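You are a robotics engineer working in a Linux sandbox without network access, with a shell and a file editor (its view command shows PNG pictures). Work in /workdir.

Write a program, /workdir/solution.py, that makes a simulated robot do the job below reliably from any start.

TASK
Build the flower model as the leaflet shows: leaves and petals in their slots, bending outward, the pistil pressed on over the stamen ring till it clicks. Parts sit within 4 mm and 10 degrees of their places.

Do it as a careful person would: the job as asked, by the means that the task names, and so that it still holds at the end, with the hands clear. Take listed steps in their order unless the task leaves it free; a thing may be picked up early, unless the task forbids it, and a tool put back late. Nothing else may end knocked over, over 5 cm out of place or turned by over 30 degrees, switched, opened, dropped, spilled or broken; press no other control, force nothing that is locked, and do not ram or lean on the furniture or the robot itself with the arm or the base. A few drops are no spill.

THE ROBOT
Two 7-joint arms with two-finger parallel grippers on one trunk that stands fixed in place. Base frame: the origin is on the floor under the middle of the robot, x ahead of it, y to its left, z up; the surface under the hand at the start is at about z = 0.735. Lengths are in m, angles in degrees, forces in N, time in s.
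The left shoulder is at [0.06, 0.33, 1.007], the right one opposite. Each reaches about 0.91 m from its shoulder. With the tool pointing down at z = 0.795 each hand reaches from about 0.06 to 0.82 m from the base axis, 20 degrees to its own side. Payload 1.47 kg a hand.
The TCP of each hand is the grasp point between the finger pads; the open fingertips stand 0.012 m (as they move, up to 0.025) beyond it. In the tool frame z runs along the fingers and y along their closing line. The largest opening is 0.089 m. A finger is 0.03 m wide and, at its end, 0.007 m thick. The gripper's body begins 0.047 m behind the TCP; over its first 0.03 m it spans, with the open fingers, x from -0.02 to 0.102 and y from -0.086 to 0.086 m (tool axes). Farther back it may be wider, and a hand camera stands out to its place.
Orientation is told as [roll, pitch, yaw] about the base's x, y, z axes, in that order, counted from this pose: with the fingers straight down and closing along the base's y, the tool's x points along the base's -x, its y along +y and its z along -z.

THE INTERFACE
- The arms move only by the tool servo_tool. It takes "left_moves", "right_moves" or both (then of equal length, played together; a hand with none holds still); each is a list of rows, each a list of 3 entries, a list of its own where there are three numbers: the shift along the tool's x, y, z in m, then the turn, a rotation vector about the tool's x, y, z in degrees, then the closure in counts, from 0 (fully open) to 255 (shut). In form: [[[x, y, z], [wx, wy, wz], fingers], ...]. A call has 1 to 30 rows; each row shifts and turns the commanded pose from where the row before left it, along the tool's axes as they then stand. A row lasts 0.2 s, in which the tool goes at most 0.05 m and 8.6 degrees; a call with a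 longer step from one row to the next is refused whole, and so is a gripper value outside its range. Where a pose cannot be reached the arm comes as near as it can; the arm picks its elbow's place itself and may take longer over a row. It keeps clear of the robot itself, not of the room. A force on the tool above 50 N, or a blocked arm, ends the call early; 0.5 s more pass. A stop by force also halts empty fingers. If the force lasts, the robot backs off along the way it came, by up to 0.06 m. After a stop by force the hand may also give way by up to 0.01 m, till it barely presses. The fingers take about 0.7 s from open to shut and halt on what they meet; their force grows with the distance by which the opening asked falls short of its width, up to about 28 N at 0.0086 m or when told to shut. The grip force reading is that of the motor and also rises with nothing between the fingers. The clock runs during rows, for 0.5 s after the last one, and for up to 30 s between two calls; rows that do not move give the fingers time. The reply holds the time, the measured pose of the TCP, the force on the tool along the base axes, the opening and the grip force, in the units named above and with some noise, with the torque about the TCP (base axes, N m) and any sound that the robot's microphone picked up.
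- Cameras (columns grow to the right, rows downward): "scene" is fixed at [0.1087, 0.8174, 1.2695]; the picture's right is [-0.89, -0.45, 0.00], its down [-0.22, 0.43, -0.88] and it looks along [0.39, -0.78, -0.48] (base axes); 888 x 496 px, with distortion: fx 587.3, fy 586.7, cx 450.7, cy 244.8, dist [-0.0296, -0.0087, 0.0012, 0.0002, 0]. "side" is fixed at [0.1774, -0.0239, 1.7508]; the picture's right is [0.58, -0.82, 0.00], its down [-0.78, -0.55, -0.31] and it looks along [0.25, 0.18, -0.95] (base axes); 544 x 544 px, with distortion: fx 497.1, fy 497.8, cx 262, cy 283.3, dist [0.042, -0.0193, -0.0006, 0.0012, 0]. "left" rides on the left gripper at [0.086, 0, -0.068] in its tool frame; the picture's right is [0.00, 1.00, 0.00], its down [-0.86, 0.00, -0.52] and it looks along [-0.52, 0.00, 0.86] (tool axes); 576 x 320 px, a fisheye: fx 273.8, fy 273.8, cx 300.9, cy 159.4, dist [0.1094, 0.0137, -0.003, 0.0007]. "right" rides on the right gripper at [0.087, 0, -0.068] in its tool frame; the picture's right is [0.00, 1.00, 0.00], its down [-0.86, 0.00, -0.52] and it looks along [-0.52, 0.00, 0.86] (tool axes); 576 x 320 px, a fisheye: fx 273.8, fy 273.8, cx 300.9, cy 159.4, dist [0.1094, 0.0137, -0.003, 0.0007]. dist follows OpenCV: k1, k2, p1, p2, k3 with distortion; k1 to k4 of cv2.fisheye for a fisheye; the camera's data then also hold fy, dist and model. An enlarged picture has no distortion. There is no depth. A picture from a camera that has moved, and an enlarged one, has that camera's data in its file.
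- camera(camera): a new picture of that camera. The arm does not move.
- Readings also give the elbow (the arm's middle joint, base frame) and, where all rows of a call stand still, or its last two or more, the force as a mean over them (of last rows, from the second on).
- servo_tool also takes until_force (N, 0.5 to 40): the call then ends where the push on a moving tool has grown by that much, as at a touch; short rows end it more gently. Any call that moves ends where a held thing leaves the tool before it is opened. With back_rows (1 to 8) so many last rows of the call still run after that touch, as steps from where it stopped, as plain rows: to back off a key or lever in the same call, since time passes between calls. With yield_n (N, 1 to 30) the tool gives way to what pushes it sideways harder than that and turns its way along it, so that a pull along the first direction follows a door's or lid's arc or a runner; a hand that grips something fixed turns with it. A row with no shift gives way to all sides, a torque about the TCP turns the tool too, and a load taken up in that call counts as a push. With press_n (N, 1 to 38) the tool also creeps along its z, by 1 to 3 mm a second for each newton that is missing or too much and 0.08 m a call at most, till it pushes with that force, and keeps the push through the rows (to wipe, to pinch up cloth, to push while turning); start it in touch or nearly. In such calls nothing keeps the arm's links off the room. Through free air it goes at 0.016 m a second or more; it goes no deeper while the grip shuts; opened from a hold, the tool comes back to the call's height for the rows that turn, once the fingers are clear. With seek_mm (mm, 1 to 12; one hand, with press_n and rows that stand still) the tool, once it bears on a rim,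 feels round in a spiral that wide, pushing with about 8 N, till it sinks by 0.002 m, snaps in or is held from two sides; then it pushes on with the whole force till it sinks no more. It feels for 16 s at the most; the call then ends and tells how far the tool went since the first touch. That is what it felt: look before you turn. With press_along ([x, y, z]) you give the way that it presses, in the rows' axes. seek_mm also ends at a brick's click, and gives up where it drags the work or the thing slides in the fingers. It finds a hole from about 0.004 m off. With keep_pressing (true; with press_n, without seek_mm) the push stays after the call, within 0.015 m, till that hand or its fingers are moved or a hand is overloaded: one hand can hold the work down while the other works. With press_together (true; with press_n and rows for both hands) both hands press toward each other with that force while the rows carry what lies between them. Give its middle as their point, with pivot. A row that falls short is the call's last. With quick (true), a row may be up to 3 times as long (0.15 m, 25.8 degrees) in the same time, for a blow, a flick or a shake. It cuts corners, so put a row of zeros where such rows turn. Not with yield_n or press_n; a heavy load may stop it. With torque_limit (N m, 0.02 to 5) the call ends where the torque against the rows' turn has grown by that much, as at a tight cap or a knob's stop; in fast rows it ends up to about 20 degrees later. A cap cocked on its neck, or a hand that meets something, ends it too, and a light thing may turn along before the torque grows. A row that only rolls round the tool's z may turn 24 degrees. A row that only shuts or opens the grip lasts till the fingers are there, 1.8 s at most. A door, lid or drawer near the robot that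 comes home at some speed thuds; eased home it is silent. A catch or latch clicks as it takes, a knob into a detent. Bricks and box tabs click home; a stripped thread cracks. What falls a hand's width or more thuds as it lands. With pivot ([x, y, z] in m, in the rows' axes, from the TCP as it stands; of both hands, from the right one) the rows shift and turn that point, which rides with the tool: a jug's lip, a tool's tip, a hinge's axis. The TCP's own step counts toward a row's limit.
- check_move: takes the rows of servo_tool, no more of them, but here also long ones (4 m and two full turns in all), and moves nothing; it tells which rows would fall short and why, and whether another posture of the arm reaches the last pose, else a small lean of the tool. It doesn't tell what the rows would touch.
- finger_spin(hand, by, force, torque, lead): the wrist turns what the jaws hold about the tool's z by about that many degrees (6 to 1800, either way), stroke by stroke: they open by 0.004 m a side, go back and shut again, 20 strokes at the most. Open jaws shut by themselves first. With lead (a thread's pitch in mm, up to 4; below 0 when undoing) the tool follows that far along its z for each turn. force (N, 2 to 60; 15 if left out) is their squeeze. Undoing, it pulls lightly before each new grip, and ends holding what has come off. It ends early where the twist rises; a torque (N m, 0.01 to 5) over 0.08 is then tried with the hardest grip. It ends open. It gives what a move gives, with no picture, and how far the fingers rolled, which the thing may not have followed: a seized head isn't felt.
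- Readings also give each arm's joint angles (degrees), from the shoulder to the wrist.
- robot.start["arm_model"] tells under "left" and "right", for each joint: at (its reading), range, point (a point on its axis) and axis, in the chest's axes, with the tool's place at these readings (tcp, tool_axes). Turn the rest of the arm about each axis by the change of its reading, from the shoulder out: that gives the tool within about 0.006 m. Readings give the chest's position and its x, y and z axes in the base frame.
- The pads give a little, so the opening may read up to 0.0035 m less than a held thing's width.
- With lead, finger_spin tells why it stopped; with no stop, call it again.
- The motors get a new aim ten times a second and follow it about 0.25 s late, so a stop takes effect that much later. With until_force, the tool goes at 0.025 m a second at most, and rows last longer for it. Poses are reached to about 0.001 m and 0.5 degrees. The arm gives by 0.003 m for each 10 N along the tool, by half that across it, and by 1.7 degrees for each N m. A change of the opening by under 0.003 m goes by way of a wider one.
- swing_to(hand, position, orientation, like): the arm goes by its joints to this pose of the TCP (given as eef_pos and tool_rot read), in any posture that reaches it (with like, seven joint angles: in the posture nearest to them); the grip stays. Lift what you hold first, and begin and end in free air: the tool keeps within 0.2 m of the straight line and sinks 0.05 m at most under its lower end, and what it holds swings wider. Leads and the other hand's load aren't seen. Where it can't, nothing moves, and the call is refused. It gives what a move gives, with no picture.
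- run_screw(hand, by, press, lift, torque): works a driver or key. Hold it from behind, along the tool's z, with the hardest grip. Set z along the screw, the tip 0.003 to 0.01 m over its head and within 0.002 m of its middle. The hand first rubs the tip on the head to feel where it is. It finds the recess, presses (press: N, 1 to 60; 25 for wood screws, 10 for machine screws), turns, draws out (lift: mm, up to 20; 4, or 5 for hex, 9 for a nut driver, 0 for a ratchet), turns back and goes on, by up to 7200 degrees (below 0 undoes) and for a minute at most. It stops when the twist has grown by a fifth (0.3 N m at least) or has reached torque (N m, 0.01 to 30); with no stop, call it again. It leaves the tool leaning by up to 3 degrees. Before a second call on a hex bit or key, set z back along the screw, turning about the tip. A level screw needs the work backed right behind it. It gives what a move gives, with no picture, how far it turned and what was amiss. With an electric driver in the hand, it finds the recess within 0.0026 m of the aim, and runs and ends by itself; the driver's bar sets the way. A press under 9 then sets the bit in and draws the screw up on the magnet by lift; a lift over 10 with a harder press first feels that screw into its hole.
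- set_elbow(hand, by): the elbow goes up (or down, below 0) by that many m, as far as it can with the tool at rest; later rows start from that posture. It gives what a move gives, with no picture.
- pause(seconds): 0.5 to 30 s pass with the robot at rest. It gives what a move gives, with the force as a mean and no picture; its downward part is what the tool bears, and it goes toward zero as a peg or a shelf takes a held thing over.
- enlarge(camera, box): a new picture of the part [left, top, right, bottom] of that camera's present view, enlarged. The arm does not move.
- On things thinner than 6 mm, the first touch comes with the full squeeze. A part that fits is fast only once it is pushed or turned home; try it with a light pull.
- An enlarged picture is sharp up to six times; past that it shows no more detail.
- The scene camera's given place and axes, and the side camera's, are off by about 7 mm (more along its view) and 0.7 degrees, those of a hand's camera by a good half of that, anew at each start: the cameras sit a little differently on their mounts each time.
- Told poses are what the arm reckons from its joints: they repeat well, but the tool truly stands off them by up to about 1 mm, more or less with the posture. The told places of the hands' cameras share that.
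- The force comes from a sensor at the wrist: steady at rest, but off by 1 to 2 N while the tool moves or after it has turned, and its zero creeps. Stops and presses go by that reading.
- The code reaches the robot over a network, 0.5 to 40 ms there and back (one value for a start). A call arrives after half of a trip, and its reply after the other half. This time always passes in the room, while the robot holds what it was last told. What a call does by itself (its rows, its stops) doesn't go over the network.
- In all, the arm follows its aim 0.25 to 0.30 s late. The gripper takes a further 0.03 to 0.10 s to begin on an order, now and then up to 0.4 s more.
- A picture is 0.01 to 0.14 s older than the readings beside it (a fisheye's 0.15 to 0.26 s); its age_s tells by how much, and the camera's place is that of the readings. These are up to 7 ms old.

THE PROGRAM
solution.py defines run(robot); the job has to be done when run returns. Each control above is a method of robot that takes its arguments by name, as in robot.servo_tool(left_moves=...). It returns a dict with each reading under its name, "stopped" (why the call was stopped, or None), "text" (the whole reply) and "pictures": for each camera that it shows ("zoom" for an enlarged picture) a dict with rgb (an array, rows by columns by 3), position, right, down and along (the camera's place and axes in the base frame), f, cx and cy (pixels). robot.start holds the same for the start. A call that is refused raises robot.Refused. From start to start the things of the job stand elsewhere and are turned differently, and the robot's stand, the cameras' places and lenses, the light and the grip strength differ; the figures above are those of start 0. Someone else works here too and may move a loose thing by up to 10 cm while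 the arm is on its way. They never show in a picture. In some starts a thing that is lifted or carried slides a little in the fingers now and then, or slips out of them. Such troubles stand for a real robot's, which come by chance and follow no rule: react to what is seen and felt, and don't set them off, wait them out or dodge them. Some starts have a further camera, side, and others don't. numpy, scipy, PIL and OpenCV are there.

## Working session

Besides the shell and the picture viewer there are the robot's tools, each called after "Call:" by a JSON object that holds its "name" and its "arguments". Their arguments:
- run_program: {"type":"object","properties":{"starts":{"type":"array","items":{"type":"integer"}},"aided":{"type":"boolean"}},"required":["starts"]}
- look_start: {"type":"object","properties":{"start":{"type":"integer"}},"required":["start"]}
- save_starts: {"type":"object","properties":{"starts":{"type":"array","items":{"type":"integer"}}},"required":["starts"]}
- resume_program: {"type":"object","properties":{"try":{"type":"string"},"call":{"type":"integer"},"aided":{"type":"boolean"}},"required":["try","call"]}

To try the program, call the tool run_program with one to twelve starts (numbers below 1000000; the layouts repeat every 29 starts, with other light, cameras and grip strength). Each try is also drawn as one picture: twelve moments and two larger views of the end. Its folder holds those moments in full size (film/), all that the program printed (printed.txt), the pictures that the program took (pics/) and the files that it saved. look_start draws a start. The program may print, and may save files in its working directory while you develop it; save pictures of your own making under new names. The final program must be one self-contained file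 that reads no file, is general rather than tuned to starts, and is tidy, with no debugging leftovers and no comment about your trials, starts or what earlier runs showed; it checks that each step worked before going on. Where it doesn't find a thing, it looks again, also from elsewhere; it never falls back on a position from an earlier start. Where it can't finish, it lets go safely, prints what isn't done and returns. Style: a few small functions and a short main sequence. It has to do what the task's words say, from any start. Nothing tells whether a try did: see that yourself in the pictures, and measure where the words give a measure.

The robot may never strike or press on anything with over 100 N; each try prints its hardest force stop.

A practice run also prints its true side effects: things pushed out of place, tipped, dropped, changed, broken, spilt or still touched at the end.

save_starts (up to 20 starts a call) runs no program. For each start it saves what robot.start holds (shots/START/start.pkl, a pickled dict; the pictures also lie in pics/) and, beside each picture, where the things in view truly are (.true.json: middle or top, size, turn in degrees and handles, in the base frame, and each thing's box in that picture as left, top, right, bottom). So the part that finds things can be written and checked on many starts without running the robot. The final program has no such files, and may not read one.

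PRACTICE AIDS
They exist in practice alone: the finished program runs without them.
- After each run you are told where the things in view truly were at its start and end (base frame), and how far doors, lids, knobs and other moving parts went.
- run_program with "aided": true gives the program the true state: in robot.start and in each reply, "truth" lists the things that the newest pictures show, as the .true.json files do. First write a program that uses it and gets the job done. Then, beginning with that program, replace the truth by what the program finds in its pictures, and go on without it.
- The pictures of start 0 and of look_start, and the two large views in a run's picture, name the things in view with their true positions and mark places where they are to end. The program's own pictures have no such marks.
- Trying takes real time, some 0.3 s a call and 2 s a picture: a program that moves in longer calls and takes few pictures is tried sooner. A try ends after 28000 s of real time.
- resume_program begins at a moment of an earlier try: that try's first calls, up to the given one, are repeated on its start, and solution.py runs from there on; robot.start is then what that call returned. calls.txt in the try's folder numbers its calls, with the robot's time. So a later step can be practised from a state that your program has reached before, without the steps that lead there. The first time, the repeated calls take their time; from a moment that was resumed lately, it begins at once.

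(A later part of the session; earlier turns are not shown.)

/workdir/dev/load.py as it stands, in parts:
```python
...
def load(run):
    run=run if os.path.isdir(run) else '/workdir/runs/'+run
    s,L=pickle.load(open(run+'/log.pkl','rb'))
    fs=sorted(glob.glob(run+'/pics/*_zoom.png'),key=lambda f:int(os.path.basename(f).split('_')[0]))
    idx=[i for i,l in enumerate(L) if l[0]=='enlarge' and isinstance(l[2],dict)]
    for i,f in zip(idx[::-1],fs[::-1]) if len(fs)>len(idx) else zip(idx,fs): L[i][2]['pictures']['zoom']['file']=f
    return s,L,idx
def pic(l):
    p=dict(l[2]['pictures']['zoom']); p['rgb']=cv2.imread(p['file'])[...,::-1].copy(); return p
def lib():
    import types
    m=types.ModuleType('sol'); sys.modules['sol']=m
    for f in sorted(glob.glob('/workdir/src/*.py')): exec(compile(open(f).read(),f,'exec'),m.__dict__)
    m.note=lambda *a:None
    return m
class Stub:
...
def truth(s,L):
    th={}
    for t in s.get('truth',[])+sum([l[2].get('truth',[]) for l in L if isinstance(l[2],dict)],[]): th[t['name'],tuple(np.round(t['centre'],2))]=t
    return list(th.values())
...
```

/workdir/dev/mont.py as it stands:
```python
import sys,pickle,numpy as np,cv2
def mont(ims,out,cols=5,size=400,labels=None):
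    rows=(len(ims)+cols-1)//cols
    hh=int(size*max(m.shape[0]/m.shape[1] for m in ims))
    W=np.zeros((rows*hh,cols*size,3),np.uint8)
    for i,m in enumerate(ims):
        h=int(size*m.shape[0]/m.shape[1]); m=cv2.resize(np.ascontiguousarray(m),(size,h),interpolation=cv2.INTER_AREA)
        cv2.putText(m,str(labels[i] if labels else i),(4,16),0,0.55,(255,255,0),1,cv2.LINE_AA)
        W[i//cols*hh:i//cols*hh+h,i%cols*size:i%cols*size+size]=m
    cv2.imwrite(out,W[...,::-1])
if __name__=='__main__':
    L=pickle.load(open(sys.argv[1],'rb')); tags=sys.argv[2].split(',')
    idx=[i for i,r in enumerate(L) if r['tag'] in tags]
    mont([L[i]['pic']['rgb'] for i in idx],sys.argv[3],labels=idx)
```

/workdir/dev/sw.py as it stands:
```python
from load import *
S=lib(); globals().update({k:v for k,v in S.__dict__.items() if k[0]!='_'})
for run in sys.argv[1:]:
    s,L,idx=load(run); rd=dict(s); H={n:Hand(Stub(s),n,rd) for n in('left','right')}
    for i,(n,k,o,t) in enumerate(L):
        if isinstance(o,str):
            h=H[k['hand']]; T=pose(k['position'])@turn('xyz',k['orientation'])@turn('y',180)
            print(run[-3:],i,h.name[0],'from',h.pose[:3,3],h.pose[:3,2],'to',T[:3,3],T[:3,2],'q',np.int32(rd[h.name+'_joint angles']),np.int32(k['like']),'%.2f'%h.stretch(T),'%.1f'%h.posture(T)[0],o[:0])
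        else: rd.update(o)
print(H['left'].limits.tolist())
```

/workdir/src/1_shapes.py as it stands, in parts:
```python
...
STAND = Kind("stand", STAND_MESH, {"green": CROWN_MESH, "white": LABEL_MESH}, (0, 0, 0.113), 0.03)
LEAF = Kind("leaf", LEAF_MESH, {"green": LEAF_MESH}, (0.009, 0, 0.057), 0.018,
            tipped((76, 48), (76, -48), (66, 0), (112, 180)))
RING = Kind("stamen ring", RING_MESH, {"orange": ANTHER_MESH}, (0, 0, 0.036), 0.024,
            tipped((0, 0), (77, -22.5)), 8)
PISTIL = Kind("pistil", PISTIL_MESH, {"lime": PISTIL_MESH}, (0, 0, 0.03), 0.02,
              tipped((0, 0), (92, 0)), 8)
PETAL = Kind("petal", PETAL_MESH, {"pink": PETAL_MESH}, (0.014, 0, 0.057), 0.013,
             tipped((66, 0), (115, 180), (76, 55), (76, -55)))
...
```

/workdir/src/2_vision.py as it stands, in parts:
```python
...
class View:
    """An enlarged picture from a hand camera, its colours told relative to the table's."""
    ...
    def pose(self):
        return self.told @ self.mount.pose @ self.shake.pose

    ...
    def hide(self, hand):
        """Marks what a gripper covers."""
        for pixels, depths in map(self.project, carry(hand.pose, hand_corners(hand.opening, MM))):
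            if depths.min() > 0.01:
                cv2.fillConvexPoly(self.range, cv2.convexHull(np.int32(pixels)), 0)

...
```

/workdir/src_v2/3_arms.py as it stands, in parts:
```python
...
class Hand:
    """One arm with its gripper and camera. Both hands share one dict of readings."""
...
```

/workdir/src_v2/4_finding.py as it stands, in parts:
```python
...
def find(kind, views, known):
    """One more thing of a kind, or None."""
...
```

```bash
cd /workdir/dev && export OMP_NUM_THREADS=1 && (timeout 560 python i2.py 0 lp > a.txt 2>&1 & timeout 560 python i2.py 1 lp > b.txt 2>&1; wait); cat a.txt b.txt | sort -k1,1 -k2,2 -k3,3n
```

```text
l 261 67 35 0 m 94 | g-h 0.3 0.7 0.6 | pred -0.1 0.1 -0.2 | seen -0.3 -0.9 0.1 | ih -2 -1 0 -6 1 -2
l 261 288 35 0 m 100 | g-h -0.7 1.5 0.9 | pred -0.8 0.2 0.1 | seen 0.3 0.0 -0.5 | ih -9 1 1 -5 3 -13
l 261 380 65 0 m 95 | g-h -0.1 -0.1 0.4 | pred 0.4 0.0 0.1 | seen 0.2 -0.8 0.0 | ih -4 1 1 -4 -5 -8
l 262 65 65 0 m 93 | g-h -0.6 2.7 0.3 | pred 0.0 0.1 -0.4 | seen -0.0 -0.4 -0.4 | ih -3 2 -2 -6 -3 -7
l 262 138 65 0 m 93 | g-h -0.2 0.7 0.5 | pred -1.4 -0.8 10.6 | seen -1.3 -1.0 10.6 | ih -1 2 -2 -6 -9 -9
l 263 270 -5 180 m 100 | g-h -0.5 0.2 0.7 | pred 1.2 -4.7 11.9 | seen 0.2 -5.3 12.2 
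l 263 360 -65 180 m 93 | g-h 0.0 -0.2 0.5 | pred -1.7 3.2 11.3 | seen -1.8 2.8 10.9 | ih 2 1 -1 -6 2 6
l 263 457 -55 180 m 98 | g-h 0.3 -0.8 -0.0 | pred 0.4 2.5 11.7 | seen 0.3 2.5 10.7 | ih 3 1 1 -4 12 8
l 264 160 65 0 m 98 | g-h 0.0 0.1 0.1 | pred 0.4 -0.4 0.1 | seen 0.1 -0.7 -0.5 | ih -2 1 -1 -5 -8 -9
l 264 358 65 0 m 89 | g-h -0.2 0.3 -0.2 | pred -3.1 -3.9 11.7 | seen -3.4 -4.0 11.8 | ih -3 1 -1 -5 -2 -8
l 265 251 35 0 m 97 | g-h 0.3 1.1 0.3 | pred 1.5 7.4 11.6 | seen 1.4 6.6 12.1 | ih -5 -0 1 -6 3 -3
l 265 363 55 0 m 96 | g-h 0.0 0.3 0.2 | pred 0.1 0.8 -0.2 | seen -0.0 -0.3 -0.3 | ih -1 1 1 -4 -9 -5
l 265 833 -5 180 m 90 | g-h 1.3 -0.2 0.6 | pred 0.8 0.6 16.0 | seen 1.1 0.0 15.5 
l 266 99 -55 180 m 96 | g-h -0.7 0.4 0.1 | pred 0.1 -0.3 -0.3 | seen -0.2 0.7 -0.2 | ih 4 1 -1 -6 7 7
l 266 204 -5 180 m 73 | g-h 1.2 0.2 1.3 | pred -0.2 -0.3 0.3 | seen 1.1 0.6 0.2 
l 267 141 -55 0 m 97 | g-h 1.0 -0.6 -0.7 | pred -1.2 2.4 11.7 | seen -1.6 2.4 11.7 | ih 4 1 -0 -1 8 8
l 267 269 65 0 m 97 | g-h -0.4 1.5 0.8 | pred -3.1 -3.7 12.1 | seen -2.9 -3.1 11.4 | ih -3 2 -2 -5 -4 -6
l 267 360 35 0 m 98 | g-h 1.5 -2.5 2.4 | pred 0.7 8.7 12.1 | seen -0.6 9.2 11.3 | ih -15 4 5 -7 11 -15
l 267 586 -35 180 m 94 | g-h 0.5 -0.2 0.9 | pred -1.3 0.7 10.6 | seen -1.2 0.9 10.0 | ih 4 -1 1 -5 4 4
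l 267 638 -65 180 m 91 | g-h -0.0 -1.0 1.0 | pred -1.3 3.4 11.7 | seen -1.4 3.4 10.9 | ih 2 1 -0 -4 11 9
l 268 327 65 180 m 100 | g-h 0.3 -1.1 1.4 | pred -3.8 -9.1 11.9 | seen -4.1 -9.3 11.7 | ih -3 1 0 -6 -1 -6
l 269 97 65 0 m 98 | g-h -0.1 2.9 -0.5 | pred 0.6 0.2 -0.3 | seen 0.2 -0.3 -0.5 | ih -4 1 0 -5 -4 -9
l 269 214 -65 180 m 86 | g-h -0.4 0.3 0.4 | pred 0.0 0.3 9.5 | seen -0.0 0.2 9.2 | ih 4 2 -0 -5 2 8
l 269 357 -35 180 m 91 | g-h -0.4 0.7 0.3 | pred 0.2 -0.3 -0.0 | seen 0.3 -0.1 -0.1 | ih 9 2 2 -6 -6 13
l 270 156 35 0 m 95 | g-h 0.2 0.4 0.7 | pred 0.7 0.4 0.1 | seen 0.5 1.3 0.1 | ih -4 -0 1 -7 -3 -2
l 270 198 45 0 m 99 | g-h 0.1 -0.8 0.4 | pred -1.5 1.5 10.8 | seen -1.5 2.3 10.5 | ih -6 1 1 -6 -8 -4
l 270 347 45 0 m 98 | g-h -0.1 -0.9 0.3 | pred -0.1 3.3 11.5 | seen 0.0 4.0 10.8 | ih -5 1 -0 -6 -10 -4
l 270 436 35 0 m 100 | g-h -0.6 1.4 1.3 | pred 0.6 2.2 11.1 | seen -0.1 1.8 11.4 | ih -10 3 0 -6 2 -14
l 271 67 35 0 m 95 | g-h 0.8 1.4 0.5 | pred 0.8 0.7 0.4 | seen 0.4 -0.3 -0.1 | ih -6 -1 2 -8 4 -1
l 271 146 35 0 m 94 | g-h -0.8 1.8 2.0 | pred -0.0 0.2 -0.4 | seen 0.3 0.9 -1.2 | ih -7 1 -1 -7 -1 -5
l 272 95 45 0 m 100 | g-h -1.0 6.2 -0.1 | pred -0.3 -0.1 -0.1 | seen -0.3 -0.1 -0.4 | ih -2 1 -2 -4 -25 -10
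l 272 200 35 0 m 99 | g-h -0.6 1.6 0.3 | pred -0.5 3.1 11.8 | seen -0.8 3.3 11.2 | ih -5 -1 -2 -6 -5 -4
l 272 288 35 0 m 95 | g-h 0.1 0.7 1.4 | pred 0.4 0.4 0.4 | seen 0.6 1.0 -0.5 | ih -4 -1 -0 -7 -1 -2
l 272 380 35 0 m 100 | g-h -0.1 -0.5 1.5 | pred -1.0 3.1 12.0 | seen -1.1 3.6 11.6 | ih -7 -1 1 -6 0 -5
l 272 460 35 0 m 99 | g-h 0.1 -0.0 1.5 | pred -0.0 2.8 12.0 | seen -0.1 3.4 11.4 | ih -8 -0 1 -7 1 -5
l 272 512 35 0 m 100 | g-h -0.4 -1.1 1.4 | pred -0.3 1.3 10.9 | seen -0.7 1.4 10.5 | ih -7 -1 0 -6 -1 -5
p 261 505 -35 0 m 99 | g-h -0.5 0.1 1.0 | pred -0.1 -0.0 -0.7 | seen -0.1 0.3 -1.0 
p 261 546 -55 0 m 83 | g-h -0.4 0.0 -0.4 | pred -0.4 -0.5 -0.9 | seen 0.2 -0.4 -0.8 
p 261 619 -55 0 m 95 | g-h -0.4 -0.1 0.2 | pred -4.1 -0.8 11.0 | seen -5.1 -1.2 10.8 
p 261 708 -55 0 m 100 | g-h -1.2 -0.3 -0.4 | pred -4.0 -0.5 11.1 | seen -4.2 -0.6 11.0 
p 261 799 -5 180 m 77 | g-h -0.3 -0.3 -0.3 | pred 0.0 0.0 -0.8 | seen 0.3 0.1 -1.2 
p 261 872 -5 180 m 100 | g-h -0.0 -0.1 0.4 | pred -1.0 -1.1 9.8 | seen -1.1 -1.3 9.9 
p 261 964 -45 0 m 92 | g-h -0.8 0.7 -0.5 | pred -0.7 0.1 -1.3 | seen -0.5 0.2 -1.5 
p 262 270 -25 0 m 98 | g-h 0.5 -0.3 0.8 | pred 0.3 1.3 9.9 | seen -1.0 0.9 9.9 
p 262 441 -35 0 m 81 | g-h -0.4 0.4 0.3 | pred 0.3 -0.1 -1.5 | seen 0.5 -0.2 -1.2 
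p 262 514 -55 0 m 80 | g-h 0.7 0.3 0.3 | pred -1.4 -0.5 -0.5 | seen -0.3 -0.0 -0.8 
p 262 619 -45 0 m 100 | g-h -0.3 -0.2 0.8 | pred -4.1 -1.3 11.2 | seen -4.6 -1.3 11.0 
p 262 708 -5 180 m 99 | g-h 0.2 -0.2 0.3 | pred -1.0 0.3 -0.8 | seen 0.7 -0.6 -1.4 
p 262 813 -45 0 m 100 | g-h -0.2 -0.1 0.8 | pred -5.0 -2.4 11.4 | seen -5.6 -2.3 11.0 
p 262 902 -45 0 m 100 | g-h -0.2 0.1 1.2 | pred -6.1 -2.3 11.4 | seen -5.9 -2.0 10.9 
p 262 991 -35 180 m 100 | g-h -0.5 0.0 1.1 | pred -0.3 0.0 -1.0 | seen 0.4 0.3 -1.1 
p 265 965 -35 0 m 99 | g-h -0.0 -0.3 -0.2 | pred -0.3 0.5 -1.3 | seen -0.1 0.6 -1.2 
p 265 1006 -45 0 m 96 | g-h -0.4 0.1 -1.0 | pred -0.4 0.9 -0.9 | seen -0.0 0.2 -0.9 
p 265 1047 -5 180 m 75 | g-h -0.3 0.1 -0.3 | pred -1.2 -1.5 10.1 | seen -0.6 -1.8 10.3 
p 265 1103 -35 180 m 74 | g-h -0.7 -1.3 0.4 | pred -0.9 0.5 9.8 | seen -1.0 1.3 9.8 
p 265 1195 -45 0 m 99 | g-h -0.9 -0.2 -0.4 | pred -3.6 -0.2 10.8 | seen -3.8 0.1 11.3 
p 265 1284 -5 180 m 77 | g-h 0.2 0.2 0.3 | pred -0.7 -0.1 -0.6 | seen -0.1 0.1 -1.0 
p 265 1357 -45 0 m 97 | g-h 0.0 0.3 0.1 | pred 0.6 0.1 -0.9 | seen 0.5 0.7 -0.7 
p 266 444 -45 180 m 100 | g-h 0.5 -0.8 0.5 | pred 0.8 0.4 -0.7 | seen 1.3 0.6 -1.2 
p 266 561 65 0 m 87 | g-h 0.1 -0.3 0.4 | pred -0.1 0.2 -1.2 | seen -0.2 0.5 -0.9 
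p 266 602 -45 0 m 98 | g-h 0.6 0.2 0.8 | pred -0.1 -0.5 -0.2 | seen -0.0 -0.0 -0.8 
p 266 769 -35 0 m 99 | g-h -0.1 -0.1 0.9 | pred 0.4 0.4 -0.5 | seen 0.1 0.2 -1.2 
p 266 905 -45 0 m 97 | g-h -0.4 0.2 0.2 | pred 0.6 0.1 -1.0 | seen 0.1 -0.1 -1.0 
p 267 802 -25 180 m 79 | g-h -0.0 0.1 0.7 | pred 0.1 0.2 -1.0 | seen 0.3 -0.3 -0.9 
p 267 843 -35 0 m 99 | g-h -0.6 0.6 0.3 | pred 0.6 0.1 -1.3 | seen 0.3 -0.0 -1.1 
p 267 884 -45 0 m 95 | g-h -1.0 -2.3 -0.4 | pred 0.1 0.1 -0.6 | seen 0.1 -0.1 -0.4 
p 267 925 -45 0 m 88 | g-h -0.9 -0.4 0.3 | pred -0.2 -0.2 -0.6 | seen -0.1 -0.2 -0.9 
p 269 480 -35 180 m 78 | g-h 0.3 3.0 2.5 | pred 0.6 -0.3 -1.2 | seen 0.2 -0.6 -0.8 
p 269 521 -55 0 m 99 | g-h -0.6 -0.3 0.5 | pred -2.8 0.4 11.0 | seen -3.3 0.1 11.1 
p 269 570 -5 180 m 80 | g-h 0.0 0.3 -0.2 | pred 0.1 -0.3 -0.9 | seen 0.2 -0.4 -1.0 
p 269 611 -35 180 m 99 | g-h 0.0 0.3 0.2 | pred 0.0 0.3 -0.9 | seen 0.4 0.5 -1.2 
p 269 652 -45 0 m 92 | g-h 0.1 -0.3 0.2 | pred 0.4 0.5 -0.4 | seen 0.3 0.3 -0.2 
p 271 269 -35 0 m 99 | g-h -0.2 -0.0 0.7 | pred -0.7 0.2 -0.6 | seen -0.0 0.3 -1.0 
p 271 312 -45 180 m 82 | g-h -0.3 -0.2 1.1 | pred 0.6 -0.1 -1.1 | seen 0.6 0.1 -1.1 
p 271 444 -5 180 m 92 | g-h -0.3 -0.2 1.3 | pred 0.0 -0.1 -0.7 | seen 0.5 0.1 -0.8 
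p 271 485 -15 180 m 91 | g-h 0.1 -0.4 0.7 | pred 0.9 -0.1 -0.6 | seen 0.6 -0.1 -1.0 
p 271 602 -35 180 m 89 | g-h 0.3 0.8 1.0 | pred 1.0 0.3 -0.8 | seen 1.1 0.6 -1.1 
```

```bash
cd /workdir/dev && cp scenes.pkl scenes_v2.pkl && cat > det3.py <<'E'
from load import *
import time
S=lib(); globals().update({k:v for k,v in S.__dict__.items() if k[0]!='_'})
M=pickle.load(open('mounts2.pkl','rb')); NM={STAND:'flower stand',LEAF:'green leaf',PETAL:'pink petal',RING:'stamen ring',PISTIL:'pistil'}
Q=[]; rec=S.recognise
def r2(*a):
    o=rec(*a); Q.append(o[1]); return o
S.recognise=r2
for run in sorted(M)[int(sys.argv[1])::2]:
    s,L,idx=load(run); rd=dict(s); rd.update(L[2][2]); H={n:Hand(Stub(s),n,rd) for n in('left','right')}
    for n in H: H[n].mount.pose=M[run][n]
    V=[]
    for i in idx:
        if L[i][1]['tag']=='tile':
            v=View(pic(L[i]),H[L[i][1]['camera']]); v.p=pic(L[i]); V.append(v)
            for h in H.values(): v.hide(h)
    known=[]; tr=truth(s,L); t0=time.time(); txt=run[-3:]
    for kind in [STAND]+[PETAL]*5+[PISTIL,LEAF,LEAF,RING]+[PETAL,PISTIL,LEAF,RING]*(len(sys.argv)>2):
        Q.clear(); th=find(kind,V,known); q=','.join('%d'%(100*x) for x in Q)
        if th is None: txt+=f' -{kind.name[:2]}[{q}]'; continue
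        t=min((t for t in tr if t['name']==NM[kind]),key=lambda t:norm(t['centre']-th.middle))
        e=norm(t['centre']-th.middle)*1e3; a=np.degrees(np.arccos(min(1,th.pose[2,2])))-t['tilt']
        txt+=f' {q}'+(f'({kind.name[:2]} {e:.0f},{a:.0f})' if e>4 or abs(a)>8 else ''); known.append(th); th.t=t
    print(txt,'%.0fs'%(time.time()-t0),flush=True)
E
export OMP_NUM_THREADS=1; (timeout 560 python det3.py 0 x > a.txt 2>&1 & timeout 560 python det3.py 1 x > b.txt 2>&1; wait); cat a.txt b.txt | sort
```

```text
203 93 99 99 98 97 100 94 98 38,95 95 64,67,44,72(pe 193,17) -pi[20,31,28,30,31] -le[38,41,37,45,46] -st[12,26,24] 21s
204 96 99 98 95 99 88 94 93 94(le 2,-14) 98 -pe[45,41,35,26,34] -pi[19,20,25,21,21] -le[33,44,41,44,51] -st[] 15s
207 100 99 97 92(pe 4,2) 86 88(pe 6,4) 95 96 74(le 240,-27) 95 54,56,65,53,63(pe 477,9) -pi[19,23,22,19,22] 90(le 5,-2) -st[] 11s
208 94 99 100 98 100 99 96 93 94 98 63,74(pe 157,9) -pi[25,39,20,39,26] 52,60,49,60,64(le 310,37) -st[] 13s
209 98 100 98 100 100 100 98 90 96 97 59,41,55,71,75(pe 318,10) -pi[17,25,12,32,7] -le[39,36,41,39,42] -st[] 16s
210 97 100 100 100 100 98 93 89 91 98 -pe[47,40,48,43,36] -pi[29,23,15,14,12] -le[34,36,41,36,44] -st[] 19s
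211 96 100 99 97 98 100 96 100 100 95 65,67,72,45,71(pe 218,-10) -pi[25,25,15,27,35] -le[47,37,35,43,43] -st[31,29] 16s
212 96 100 99 97 99 85 96 94 43,40,39,30,97 95 -pe[44,51,42,44,44] -pi[20,22,11,33,13] -le[43,40,39,30,44] 45,62,64,42,22(st 1059,159) 21s
213 96 100 97 98 95 95 91 97 46,50,97 95 -pe[58,50,64,51,60] -pi[17,25,21,18,17] -le[46,50,44,49,50] -st[29] 11s
214 96 100 100 67,94 67,100 67,98 95 100 99 96 -pe[35,37,45,28,39] -pi[18,25,12,18,16] -le[39,29,45,23,43] -st[] 15s
215 96 100 99 100 99 97 96 97 46,57,97 98 61,69,68,59,47(pe 176,66) -pi[42,27,0,8,2] 46,51,56,62,57(le 366,46) -st[] 14s
216 96 100 99 98(pe 4,-0) 99(pe 4,-0) 99 95 92 95 94 75(pe 189,0) -pi[22,22,23,24,26] -le[40,30,40,42,46] -st[] 11s
```

```bash
cd /workdir/dev && cat sw2.py sw3.py; export OMP_NUM_THREADS=1; python sw.py $(ls -d ../runs/012_*) | cut -c1-200 | awk 'NR<=400' | awk '{k=$1; if(k!=p||$2>l+1) print; p=k; l=$2}' | head -70; grep -h REFUSED ../runs/012_*/notes.txt | cut -d']' -f2- | sed 's/[0-9.]\+/N/g' | sort | uniq -c | sort -rn | cut -c1-400 | head
```

```text
from load import *
S=lib(); globals().update({k:v for k,v in S.__dict__.items() if k[0]!='_'})
def fk(s,n,q):
    m=s['arm_model'][n]; T=np.eye(4)
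    for p,a,at,v in zip(m['point'],m['axis'],m['at'],q): T=T@about(np.array(p),nudge(np.r_[0,0,0,np.array(a)*np.radians(v-at)]))
    return pose(s['chest position'])@T@pose(m['tcp'],np.array(m['tool_axes']).T)
if __name__=='__main__':
  R=[]
  for run in sys.argv[1:]:
    s,L,idx=load(run); rd=dict(s); t0=0
    for i,(n,k,o,t) in enumerate(L):
        if n=='swing_to':
            q0=np.array(rd[k['hand']+'_joint angles']); q1=np.array(k['like'] if isinstance(o,str) else o[k['hand']+'_joint angles'])
            P=np.array([fk(s,k['hand'],q0+u*(q1-q0)) for u in np.linspace(0,1,15)]); z=P[:,2,3]; c=(P@[.11,0,-.068,1])[:,2]
            R.append((isinstance(o,str),min(z[0],z[-1])-z.min(),min(c[0],c[-1],z[0],z[-1])-c.min(),t-t0,abs(q1-k['like']).max(),*q0[4:],*q1[4:],abs(q1-q0).max()))
        if not isinstance(o,str): rd.update(o)
        t0=t
  R=np.array(R); ok=R[R[:,0]==0]; print(len(ok)); print(ok[np.argsort(-ok[:,1])[:5]]); print(ok[np.argsort(-abs(ok[:,7]-ok[:,10]))[:12]])
from sw2 import *
R=[]
for run in sys.argv[1:]:
    s,L,idx=load(run); rd=dict(s); t0=0
    for i,(n,k,o,t) in enumerate(L):
        if n=='swing_to' and not isinstance(o,str): R.append((k['hand'][0],np.int32(k['like']),np.int32(o[k['hand']+'_joint angles']),np.array(o[k['hand']+'_elbow']),round(t-t0,1)))
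        t0=t
for r in R[:40:4]: print(*r)
print(np.percentile([r[-1] for r in R],[10,50,90,100]))
261 57 l from [0.44 0.44 1.05] [ 0.49 -0.77 -0.42] to [0.59 0.03 1.04] [-0.42 -0.58 -0.7 ] q [ -42  -10   -5  132   60   88 -124] [ 11  49   5  74  38  77 100] 0.62 0.0 
261 144 l from [0.39 0.21 1.05] [-0.8  -0.42 -0.43] to [0.45 0.   1.04] [ 0.42  0.58 -0.7 ] q [ -44   26   54   95   20  118 -134] [ 55  30   1 106 -45  70   4] 0.52 0.1 
261 190 l from [0.39 0.22 1.05] [-0.47 -0.66 -0.58] to [0.45 0.   1.04] [ 0.36  0.71 -0.61] q [  -4   -2   -4  116   37  106 -136] [ 54  39   5  94 -45  85   4] 0.56 0.1 
261 236 r from [ 0.37 -0.11  1.04] [ 0.56 -0.4  -0.73] to [0.45 0.   1.04] [ 0.29  0.82 -0.49] q [ 63 -21  -4 133 -45  78 -70] [ 16  35   0 139 -56 -57 -32] 0.30 0.2 
261 238 r from [ 0.55 -0.28  1.2 ] [ 0.5   0.   -0.87] to [0.45 0.   1.04] [ 0.29  0.82 -0.49] q [  6 -17   0 108  -3  60 -51] [ 16  35   0 139 -56 -57 -32] 0.30 0.2 
261 240 r from [ 0.55 -0.28  1.2 ] [ 0.5   0.   -0.87] to [0.45 0.   1.04] [ 0.29  0.82 -0.49] q [  2 -17   3 108  -2  59   7] [ 16  35   0 139 -56 -57 -32] 0.30 0.2 
261 242 r from [ 0.55 -0.28  1.2 ] [ 0.5  -0.   -0.87] to [0.45 0.   1.04] [ 0.29  0.82 -0.49] q [   4  -17    2  108   -3   59 -111] [ 16  35   0 139 -56 -57 -32] 0.30 0.2 
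261 244 r from [ 0.55 -0.28  1.2 ] [ 0.5   0.   -0.87] to [0.45 0.   1.04] [ 0.29  0.82 -0.49] q [  4 -17   2 108  -3  59  67] [ 16  35   0 139 -56 -57 -32] 0.30 0.2 
261 247 r from [ 0.55 -0.28  1.2 ] [ 0.5   0.   -0.87] to [0.45 0.   1.04] [ 0.29  0.82 -0.49] q [  3 -17   2 108  -2  59 127] [ 16  35   0 139 -56 -57 -32] 0.30 0.2 
261 789 l from [0.4  0.25 1.05] [-0.87  0.01 -0.49] to [ 0.5  -0.02  1.04] [-0.05 -0.07 -1.  ] q [ -36   40   63   81   -3  132 -141] [ 34  19   2 100   4  59  92] 0.56 0.0 
261 913 l from [0.4  0.14 1.05] [-0.19  0.   -0.98] to [ 0.54 -0.02  1.04] [ 0.5  -0.65 -0.57] q [ 30 -10  -4 113   3  86  26] [ 11  19  10 131 -50 -30  24] 0.37 0.2 
261 915 l from [0.55 0.28 1.2 ] [ 0.5   0.   -0.87] to [ 0.54 -0.02  1.04] [ 0.5  -0.65 -0.57] q [  5 -17   1 108  -3  59   8] [ 11  19  10 131 -50 -30  24] 0.37 0.2 
261 917 l from [0.55 0.28 1.2 ] [ 0.5  -0.   -0.86] to [ 0.54 -0.02  1.04] [ 0.5  -0.65 -0.57] q [  2 -18   4 108  -2  59  67] [ 11  19  10 131 -50 -30  24] 0.37 0.2 
261 919 l from [0.55 0.28 1.2 ] [ 0.5   0.   -0.87] to [ 0.54 -0.02  1.04] [ 0.5  -0.65 -0.57] q [  8 -17   0 108  -4  59 -51] [ 11  19  10 131 -50 -30  24] 0.37 0.2 
261 921 l from [0.55 0.28 1.2 ] [ 0.5   0.   -0.86] to [ 0.54 -0.02  1.04] [ 0.5  -0.65 -0.57] q [  4 -18   2 108  -3  59 127] [ 11  19  10 131 -50 -30  24] 0.37 0.2 
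262 343 r from [ 0.61 -0.17  1.04] [-0.08 -0.35 -0.93] to [ 0.52 -0.02  1.04] [ 0.42  0.57 -0.71] q [  8  35  26  57 -30 104 -46] [ 17  15  -1 121 -99 -26  72] 0.37 0.0 
262 345 r from [ 0.55 -0.28  1.2 ] [ 0.5   0.   -0.87] to [ 0.52 -0.02  1.04] [ 0.42  0.57 -0.71] q [  3 -17   2 108  -2  59  67] [ 17  15  -1 121 -99 -26  72] 0.37 0.0 
262 347 r from [ 0.55 -0.28  1.2 ] [ 0.5  -0.   -0.86] to [ 0.52 -0.02  1.04] [ 0.42  0.57 -0.71] q [  3 -18   3 108  -2  59 127] [ 17  15  -1 121 -99 -26  72] 0.37 0.0 
262 349 r from [ 0.55 -0.28  1.2 ] [ 0.5   0.   -0.87] to [ 0.52 -0.02  1.04] [ 0.42  0.57 -0.71] q [  5 -17   1 108  -3  59   8] [ 17  15  -1 121 -99 -26  72] 0.37 0.0 
262 351 r from [ 0.55 -0.28  1.2 ] [ 0.5  -0.   -0.87] to [ 0.52 -0.02  1.04] [ 0.42  0.57 -0.71] q [  7 -17   0 108  -4  59 -51] [ 17  15  -1 121 -99 -26  72] 0.37 0.0 
262 353 r from [ 0.55 -0.28  1.2 ] [ 0.5   0.   -0.87] to [ 0.52 -0.02  1.04] [ 0.42  0.57 -0.71] q [   5  -17    1  108   -3   59 -112] [ 17  15  -1 121 -99 -26  72] 0.37 0.0 
262 355 r from [ 0.55 -0.28  1.2 ] [ 0.5  -0.   -0.86] to [ 0.52 -0.02  1.04] [ 0.42  0.57 -0.71] q [  73  -30  -46  106  -37   69 -148] [ 17  15  -1 121 -99 -26  72] 0.37 0.0 
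262 388 r from [ 0.38 -0.18  1.05] [-0.35  0.   -0.94] to [ 0.52 -0.02  1.04] [ 0.42  0.57 -0.71] q [  19   -8    1  111    7   96 -159] [  17   15   -1  121  -99  -26 -108] 0.37 0.0 
262 390 r from [ 0.55 -0.28  1.2 ] [ 0.5  -0.   -0.86] to [ 0.52 -0.02  1.04] [ 0.42  0.57 -0.71] q [   5  -17    1  108   -3   59 -112] [  17   15   -1  121  -99  -26 -108] 0.37 0.0 
262 392 r from [ 0.55 -0.28  1.2 ] [ 0.5  -0.   -0.86] to [ 0.52 -0.02  1.04] [ 0.42  0.57 -0.71] q [  5 -17   1 108  -3  59 -52] [  17   15   -1  121  -99  -26 -108] 0.37 0.0 
262 394 r from [ 0.55 -0.28  1.2 ] [ 0.5   0.   -0.86] to [ 0.52 -0.02  1.04] [ 0.42  0.57 -0.71] q [  73  -31  -46  106  -37   69 -149] [  17   15   -1  121  -99  -26 -108] 0.37 0.0 
262 396 r from [ 0.55 -0.28  1.2 ] [ 0.5   0.   -0.87] to [ 0.52 -0.02  1.04] [ 0.42  0.57 -0.71] q [  5 -17   1 108  -3  59   7] [  17   15   -1  121  -99  -26 -108] 0.37 0.0 
262 398 r from [ 0.55 -0.28  1.2 ] [ 0.5  -0.   -0.87] to [ 0.52 -0.02  1.04] [ 0.42  0.57 -0.71] q [  3 -17   2 108  -3  59  67] [  17   15   -1  121  -99  -26 -108] 0.37 0.0 
262 400 r from [ 0.55 -0.28  1.2 ] [ 0.5  -0.   -0.87] to [ 0.52 -0.02  1.04] [ 0.42  0.57 -0.71] q [  1 -17   4 108  -2  59 126] [  17   15   -1  121  -99  -26 -108] 0.37 0.0 
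263 147 l from [0.37 0.17 1.05] [-0.73 -0.54 -0.42] to [0.55 0.05 1.04] [-0.42 -0.57 -0.7 ] q [ -38   12   43  107   34  112 -136] [ 8 40  8 90 38 72 96] 0.58 0.0 
263 161 l from [0.54 0.05 1.04] [-0.48 -0.46 -0.75] to [0.37 0.18 1.04] [-0.46 -0.78 -0.42] q [  2  33  20  66  26 100 124] [ -43   39   38  130   30   62 -148] 0.39 0.1 
263 447 r from [ 0.41 -0.14  1.05] [-0.68 -0.08 -0.73] to [0.55 0.01 1.04] [-0.25  0.83 -0.49] q [ -20   30   56   80   -2  119 -145] [ 4 40 14 99 62 61 84] 0.51 0.1 
264 69 l from [0.54 0.01 1.05] [-0.29 -0.81 -0.51] to [0.4  0.14 1.04] [-0.71 -0.4  -0.57] q [  3  20  11  93  56  81 109] [ -13   39   26  110   18   77 -148] 0.51 0.0 
264 107 l from [0.39 0.14 1.04] [-0.77 -0.48 -0.42] to [0.54 0.   1.04] [-0.42 -0.57 -0.7 ] q [ -45   25   60  101   26  108 -128] [ 10  43  11  87  37  70 100] 0.59 0.0 
264 111 l from [0.55 0.28 1.2 ] [ 0.5  -0.   -0.87] to [0.54 0.   1.04] [-0.42 -0.57 -0.7 ] q [  5 -17   1 108  -3  59   7] [ 10  43  11  87  37  70 100] 0.59 0.0 
264 113 l from [0.55 0.28 1.2 ] [ 0.5  -0.   -0.87] to [0.54 0.   1.04] [-0.42 -0.57 -0.7 ] q [  6 -17   0 108  -3  59 -51] [ 10  43  11  87  37  70 100] 0.59 0.0 
264 115 l from [0.55 0.28 1.2 ] [ 0.5  -0.   -0.87] to [0.54 0.   1.04] [-0.42 -0.57 -0.7 ] q [   5  -17    1  108   -3   59 -112] [ 10  43  11  87  37  70 100] 0.59 0.0 
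264 117 l from [0.55 0.28 1.2 ] [ 0.5   0.   -0.87] to [0.54 0.   1.04] [-0.42 -0.57 -0.7 ] q [  73  -30  -46  106  -37   69 -148] [ 10  43  11  87  37  70 100] 0.59 0.0 
264 150 l from [0.39 0.25 1.04] [-0.53 -0.21 -0.82] to [0.54 0.01 1.04] [-0.22 -0.91 -0.36] q [  -1    0    4  105   14  106 -155] [ 13  40  -1 102  76  74  72] 0.49 0.1 
264 194 r from [ 0.78 -0.12  1.05] [ 0.3   0.63 -0.72] to [ 0.37 -0.13  1.04] [ 0.35 -0.62 -0.71] q [ -1  41  15  60  30  56 -68] [ 75  21 -22 135 -41  53 148] 0.41 0.1 
264 228 r from [ 0.36 -0.13  1.05] [ 0.38 -0.57 -0.73] to [ 0.4  -0.02  1.04] [ 0.3   0.82 -0.49] q [ 61 -13  -1 124 -38  90 -57] [ 14  32   2 150 -51 -61 -40] 0.26 0.2 
264 230 r from [ 0.55 -0.28  1.2 ] [ 0.5  -0.   -0.87] to [ 0.4  -0.02  1.04] [ 0.3   0.82 -0.49] q [  5 -17   1 108  -3  59 -51] [ 14  32   2 150 -51 -61 -40] 0.26 0.2 
264 232 r from [ 0.55 -0.28  1.2 ] [ 0.5  -0.   -0.87] to [ 0.4  -0.02  1.04] [ 0.3   0.82 -0.49] q [  4 -17   2 108  -3  59   7] [ 14  32   2 150 -51 -61 -40] 0.26 0.2 
264 234 r from [ 0.55 -0.28  1.2 ] [ 0.5  -0.   -0.86] to [ 0.4  -0.02  1.04] [ 0.3   0.82 -0.49] q [   5  -18    1  108   -3   59 -111] [ 14  32   2 150 -51 -61 -40] 0.26 0.2 
264 236 r from [ 0.55 -0.28  1.2 ] [ 0.5   0.   -0.87] to [ 0.4  -0.02  1.04] [ 0.3   0.82 -0.49] q [  4 -17   2 108  -3  59  67] [ 14  32   2 150 -51 -61 -40] 0.26 0.2 
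264 239 r from [ 0.55 -0.28  1.2 ] [ 0.5   0.   -0.86] to [ 0.4  -0.02  1.04] [ 0.3   0.82 -0.49] q [  3 -17   3 108  -2  59 127] [ 14  32   2 150 -51 -61 -40] 0.26 0.2 
265 121 r from [ 0.73 -0.24  1.04] [ 0.65  0.49 -0.58] to [0.52 0.05 1.04] [-0.37  0.7  -0.61] q [   8   37  -28   71 -106  -53   97] [18 40  5 93 55 66 92] 0.55 0.0 
265 241 l from [0.39 0.27 1.05] [ 0.08 -0.91 -0.42] to [0.52 0.07 1.04] [-0.42 -0.58 -0.7 ] q [ -27  -18   -1  139   56   95 -128] [ 9 35  4 98 41 71 92] 0.55 0.0 
265 276 l from [0.52 0.07 1.04] [-0.43 -0.5  -0.75] to [0.79 0.32 1.04] [ 0.45 -0.79 -0.42] q [ -2  22  19  82  29  94 115] [ -26   66   23   70   61   50 -124] 0.58 0.1 
265 319 l from [0.38 0.04 1.04] [ 0.18  0.91 -0.36] to [0.4  0.23 1.04] [-0.5  -0.28 -0.82] q [ 61  29   4  81 -43 125  -8] [ -29   25   35  128    6   59 -148] 0.48 0.0 
265 353 l from [0.39 0.23 1.05] [-0.63 -0.31 -0.71] to [0.52 0.07 1.04] [-0.26 -0.83 -0.49] q [ -62   14   71  102   13  109 -141] [  3  34   4 108  62  70  76] 0.48 0.1 
265 396 l from [0.69 0.08 1.04] [ 0.23  0.09 -0.97] to [ 0.59 -0.05  1.04] [-0.   -0.26 -0.97] q [  26   34   -3   59   -8   75 -133] [ 30  52   2  73  14  47 112] 0.61 0.0 
265 401 l from [0.55 0.28 1.2 ] [ 0.5   0.   -0.87] to [ 0.59 -0.05  1.04] [-0.   -0.26 -0.97] q [  6 -17   1 108  -3  59 -51] [ 30  52   2  73  14  47 112] 0.61 0.0 
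265 403 l from [0.55 0.28 1.2 ] [ 0.5   0.   -0.87] to [ 0.59 -0.05  1.04] [-0.   -0.26 -0.97] q [   5  -17    1  108   -3   59 -111] [ 30  52   2  73  14  47 112] 0.61 0.0 
265 405 l from [0.55 0.28 1.2 ] [ 0.5  -0.   -0.87] to [ 0.59 -0.05  1.04] [-0.   -0.26 -0.97] q [  74  -31  -47  106  -37   69 -149] [ 30  52   2  73  14  47 112] 0.61 0.0 
265 436 l from [0.53 0.32 1.05] [ 0.16 -0.86 -0.49] to [0.35 0.19 1.04] [ 0.43  0.75 -0.5 ] q [ -42    3   17  115   57   86 -121] [ 31  13  26 142 -56  78 -20] 0.35 0.1 
265 502 l from [0.38 0.22 1.04] [-0.19  0.02 -0.98] to [0.4  0.29 1.04] [-0.17 -0.1  -0.98] q [ -79   51  123  119  -32  101 -125] [ -43    7   46  148    1   35 -148] 0.42 0.0 
265 1390 r from [ 0.82 -0.39  1.05] [ 0.38 -0.77 -0.51] to [ 0.58 -0.14  1.04] [-0.    0.86 -0.52] q [ 29  52 -42  56 -26  58  80] [  -1   40    3  108   71   61 -144] 0.47 0.1 
266 89 r from [ 0.46 -0.18  1.04] [-0.6   0.35 -0.72] to [ 0.55 -0.02  1.04] [-0.3   0.82 -0.49] q [ -19   18   30   87   19  108 -136] [12 40  0 98 64 72 80] 0.52 0.1 
266 366 l from [0.51 0.15 1.04] [ 0.37 -0.35 -0.86] to [ 0.47 -0.04  1.04] [-0.01 -0.57 -0.82] q [  78   19  -83  101 -132  -59  -62] [ 19  10  15 121  46  36 -92] 0.46 0.1 
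266 509 r from [ 0.64 -0.01  1.04] [ 0.17 -0.09 -0.98] to [0.5  0.02 1.04] [ 0.49  0.66 -0.57] q [ 38  37 -11  54  -2  83  59] [  48   16  -26  138  -51  -38 -148] 0.34 0.1 
266 512 r from [ 0.55 -0.28  1.2 ] [ 0.5  -0.   -0.87] to [0.5  0.02 1.04] [ 0.49  0.66 -0.57] q [   6  -17    0  108   -3   59 -111] [  48   16  -26  138  -51  -38 -148] 0.34 0.1 
266 514 r from [ 0.55 -0.28  1.2 ] [ 0.5  -0.   -0.86] to [0.5  0.02 1.04] [ 0.49  0.66 -0.57] q [  5 -17   1 108  -3  59 -51] [  48   16  -26  138  -51  -38 -148] 0.34 0.1 
266 516 r from [ 0.55 -0.28  1.2 ] [ 0.5   0.   -0.87] to [0.5  0.02 1.04] [ 0.49  0.66 -0.57] q [  4 -17   1 108  -3  59   7] [  48   16  -26  138  -51  -38 -148] 0.34 0.1 
266 518 r from [ 0.55 -0.28  1.2 ] [ 0.5  -0.   -0.87] to [0.5  0.02 1.04] [ 0.49  0.66 -0.57] q [  4 -17   2 108  -3  59  67] [  48   16  -26  138  -51  -38 -148] 0.34 0.1 
266 520 r from [ 0.55 -0.28  1.2 ] [ 0.5   0.   -0.87] to [0.5  0.02 1.04] [ 0.49  0.66 -0.57] q [  3 -17   3 108  -2  59 127] [  48   16  -26  138  -51  -38 -148] 0.34 0.1 
266 727 l from [0.46 0.31 1.05] [-0.58 -0.71 -0.4 ] to [0.4  0.16 1.04] [-0.75 -0.43 -0.5 ] q [ -45   27   34   88   28  119 -133] [  0  35   7 107  28  89  24] 0.51 0.0 
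266 802 r from [ 0.38 -0.22  1.04] [-0.06  0.01 -1.  ] to [ 0.43 -0.31  1.04] [-0.   -0.17 -0.98] q [ -81   54  127  124  -36   96 -125] [ -1   6   6 147 -23  28 116] 0.41 0.0 
267 89 l from [0.55 0.25 1.04] [ 0.49 -0.5  -0.72] to [ 0.34 -0.01  1.04] [ 0.3  -0.82 -0.49] q [  39   12  -57  107 -118  -58   87] [ 38  33  -6 157 -36 -71 140] 0.23 0.2 
267 192 l from [ 0.35 -0.01  1.05] [ 0.06 -0.9  -0.43] to [0.68 0.   1.04] [ 0.71  0.01 -0.71] q [ 38   0 -23 137 -95 -58  13] [ 46  49 -22  93 -73   8 -72] 0.52 0.0 
    186  REFUSED swing_to it found no way there; nothing moved
```

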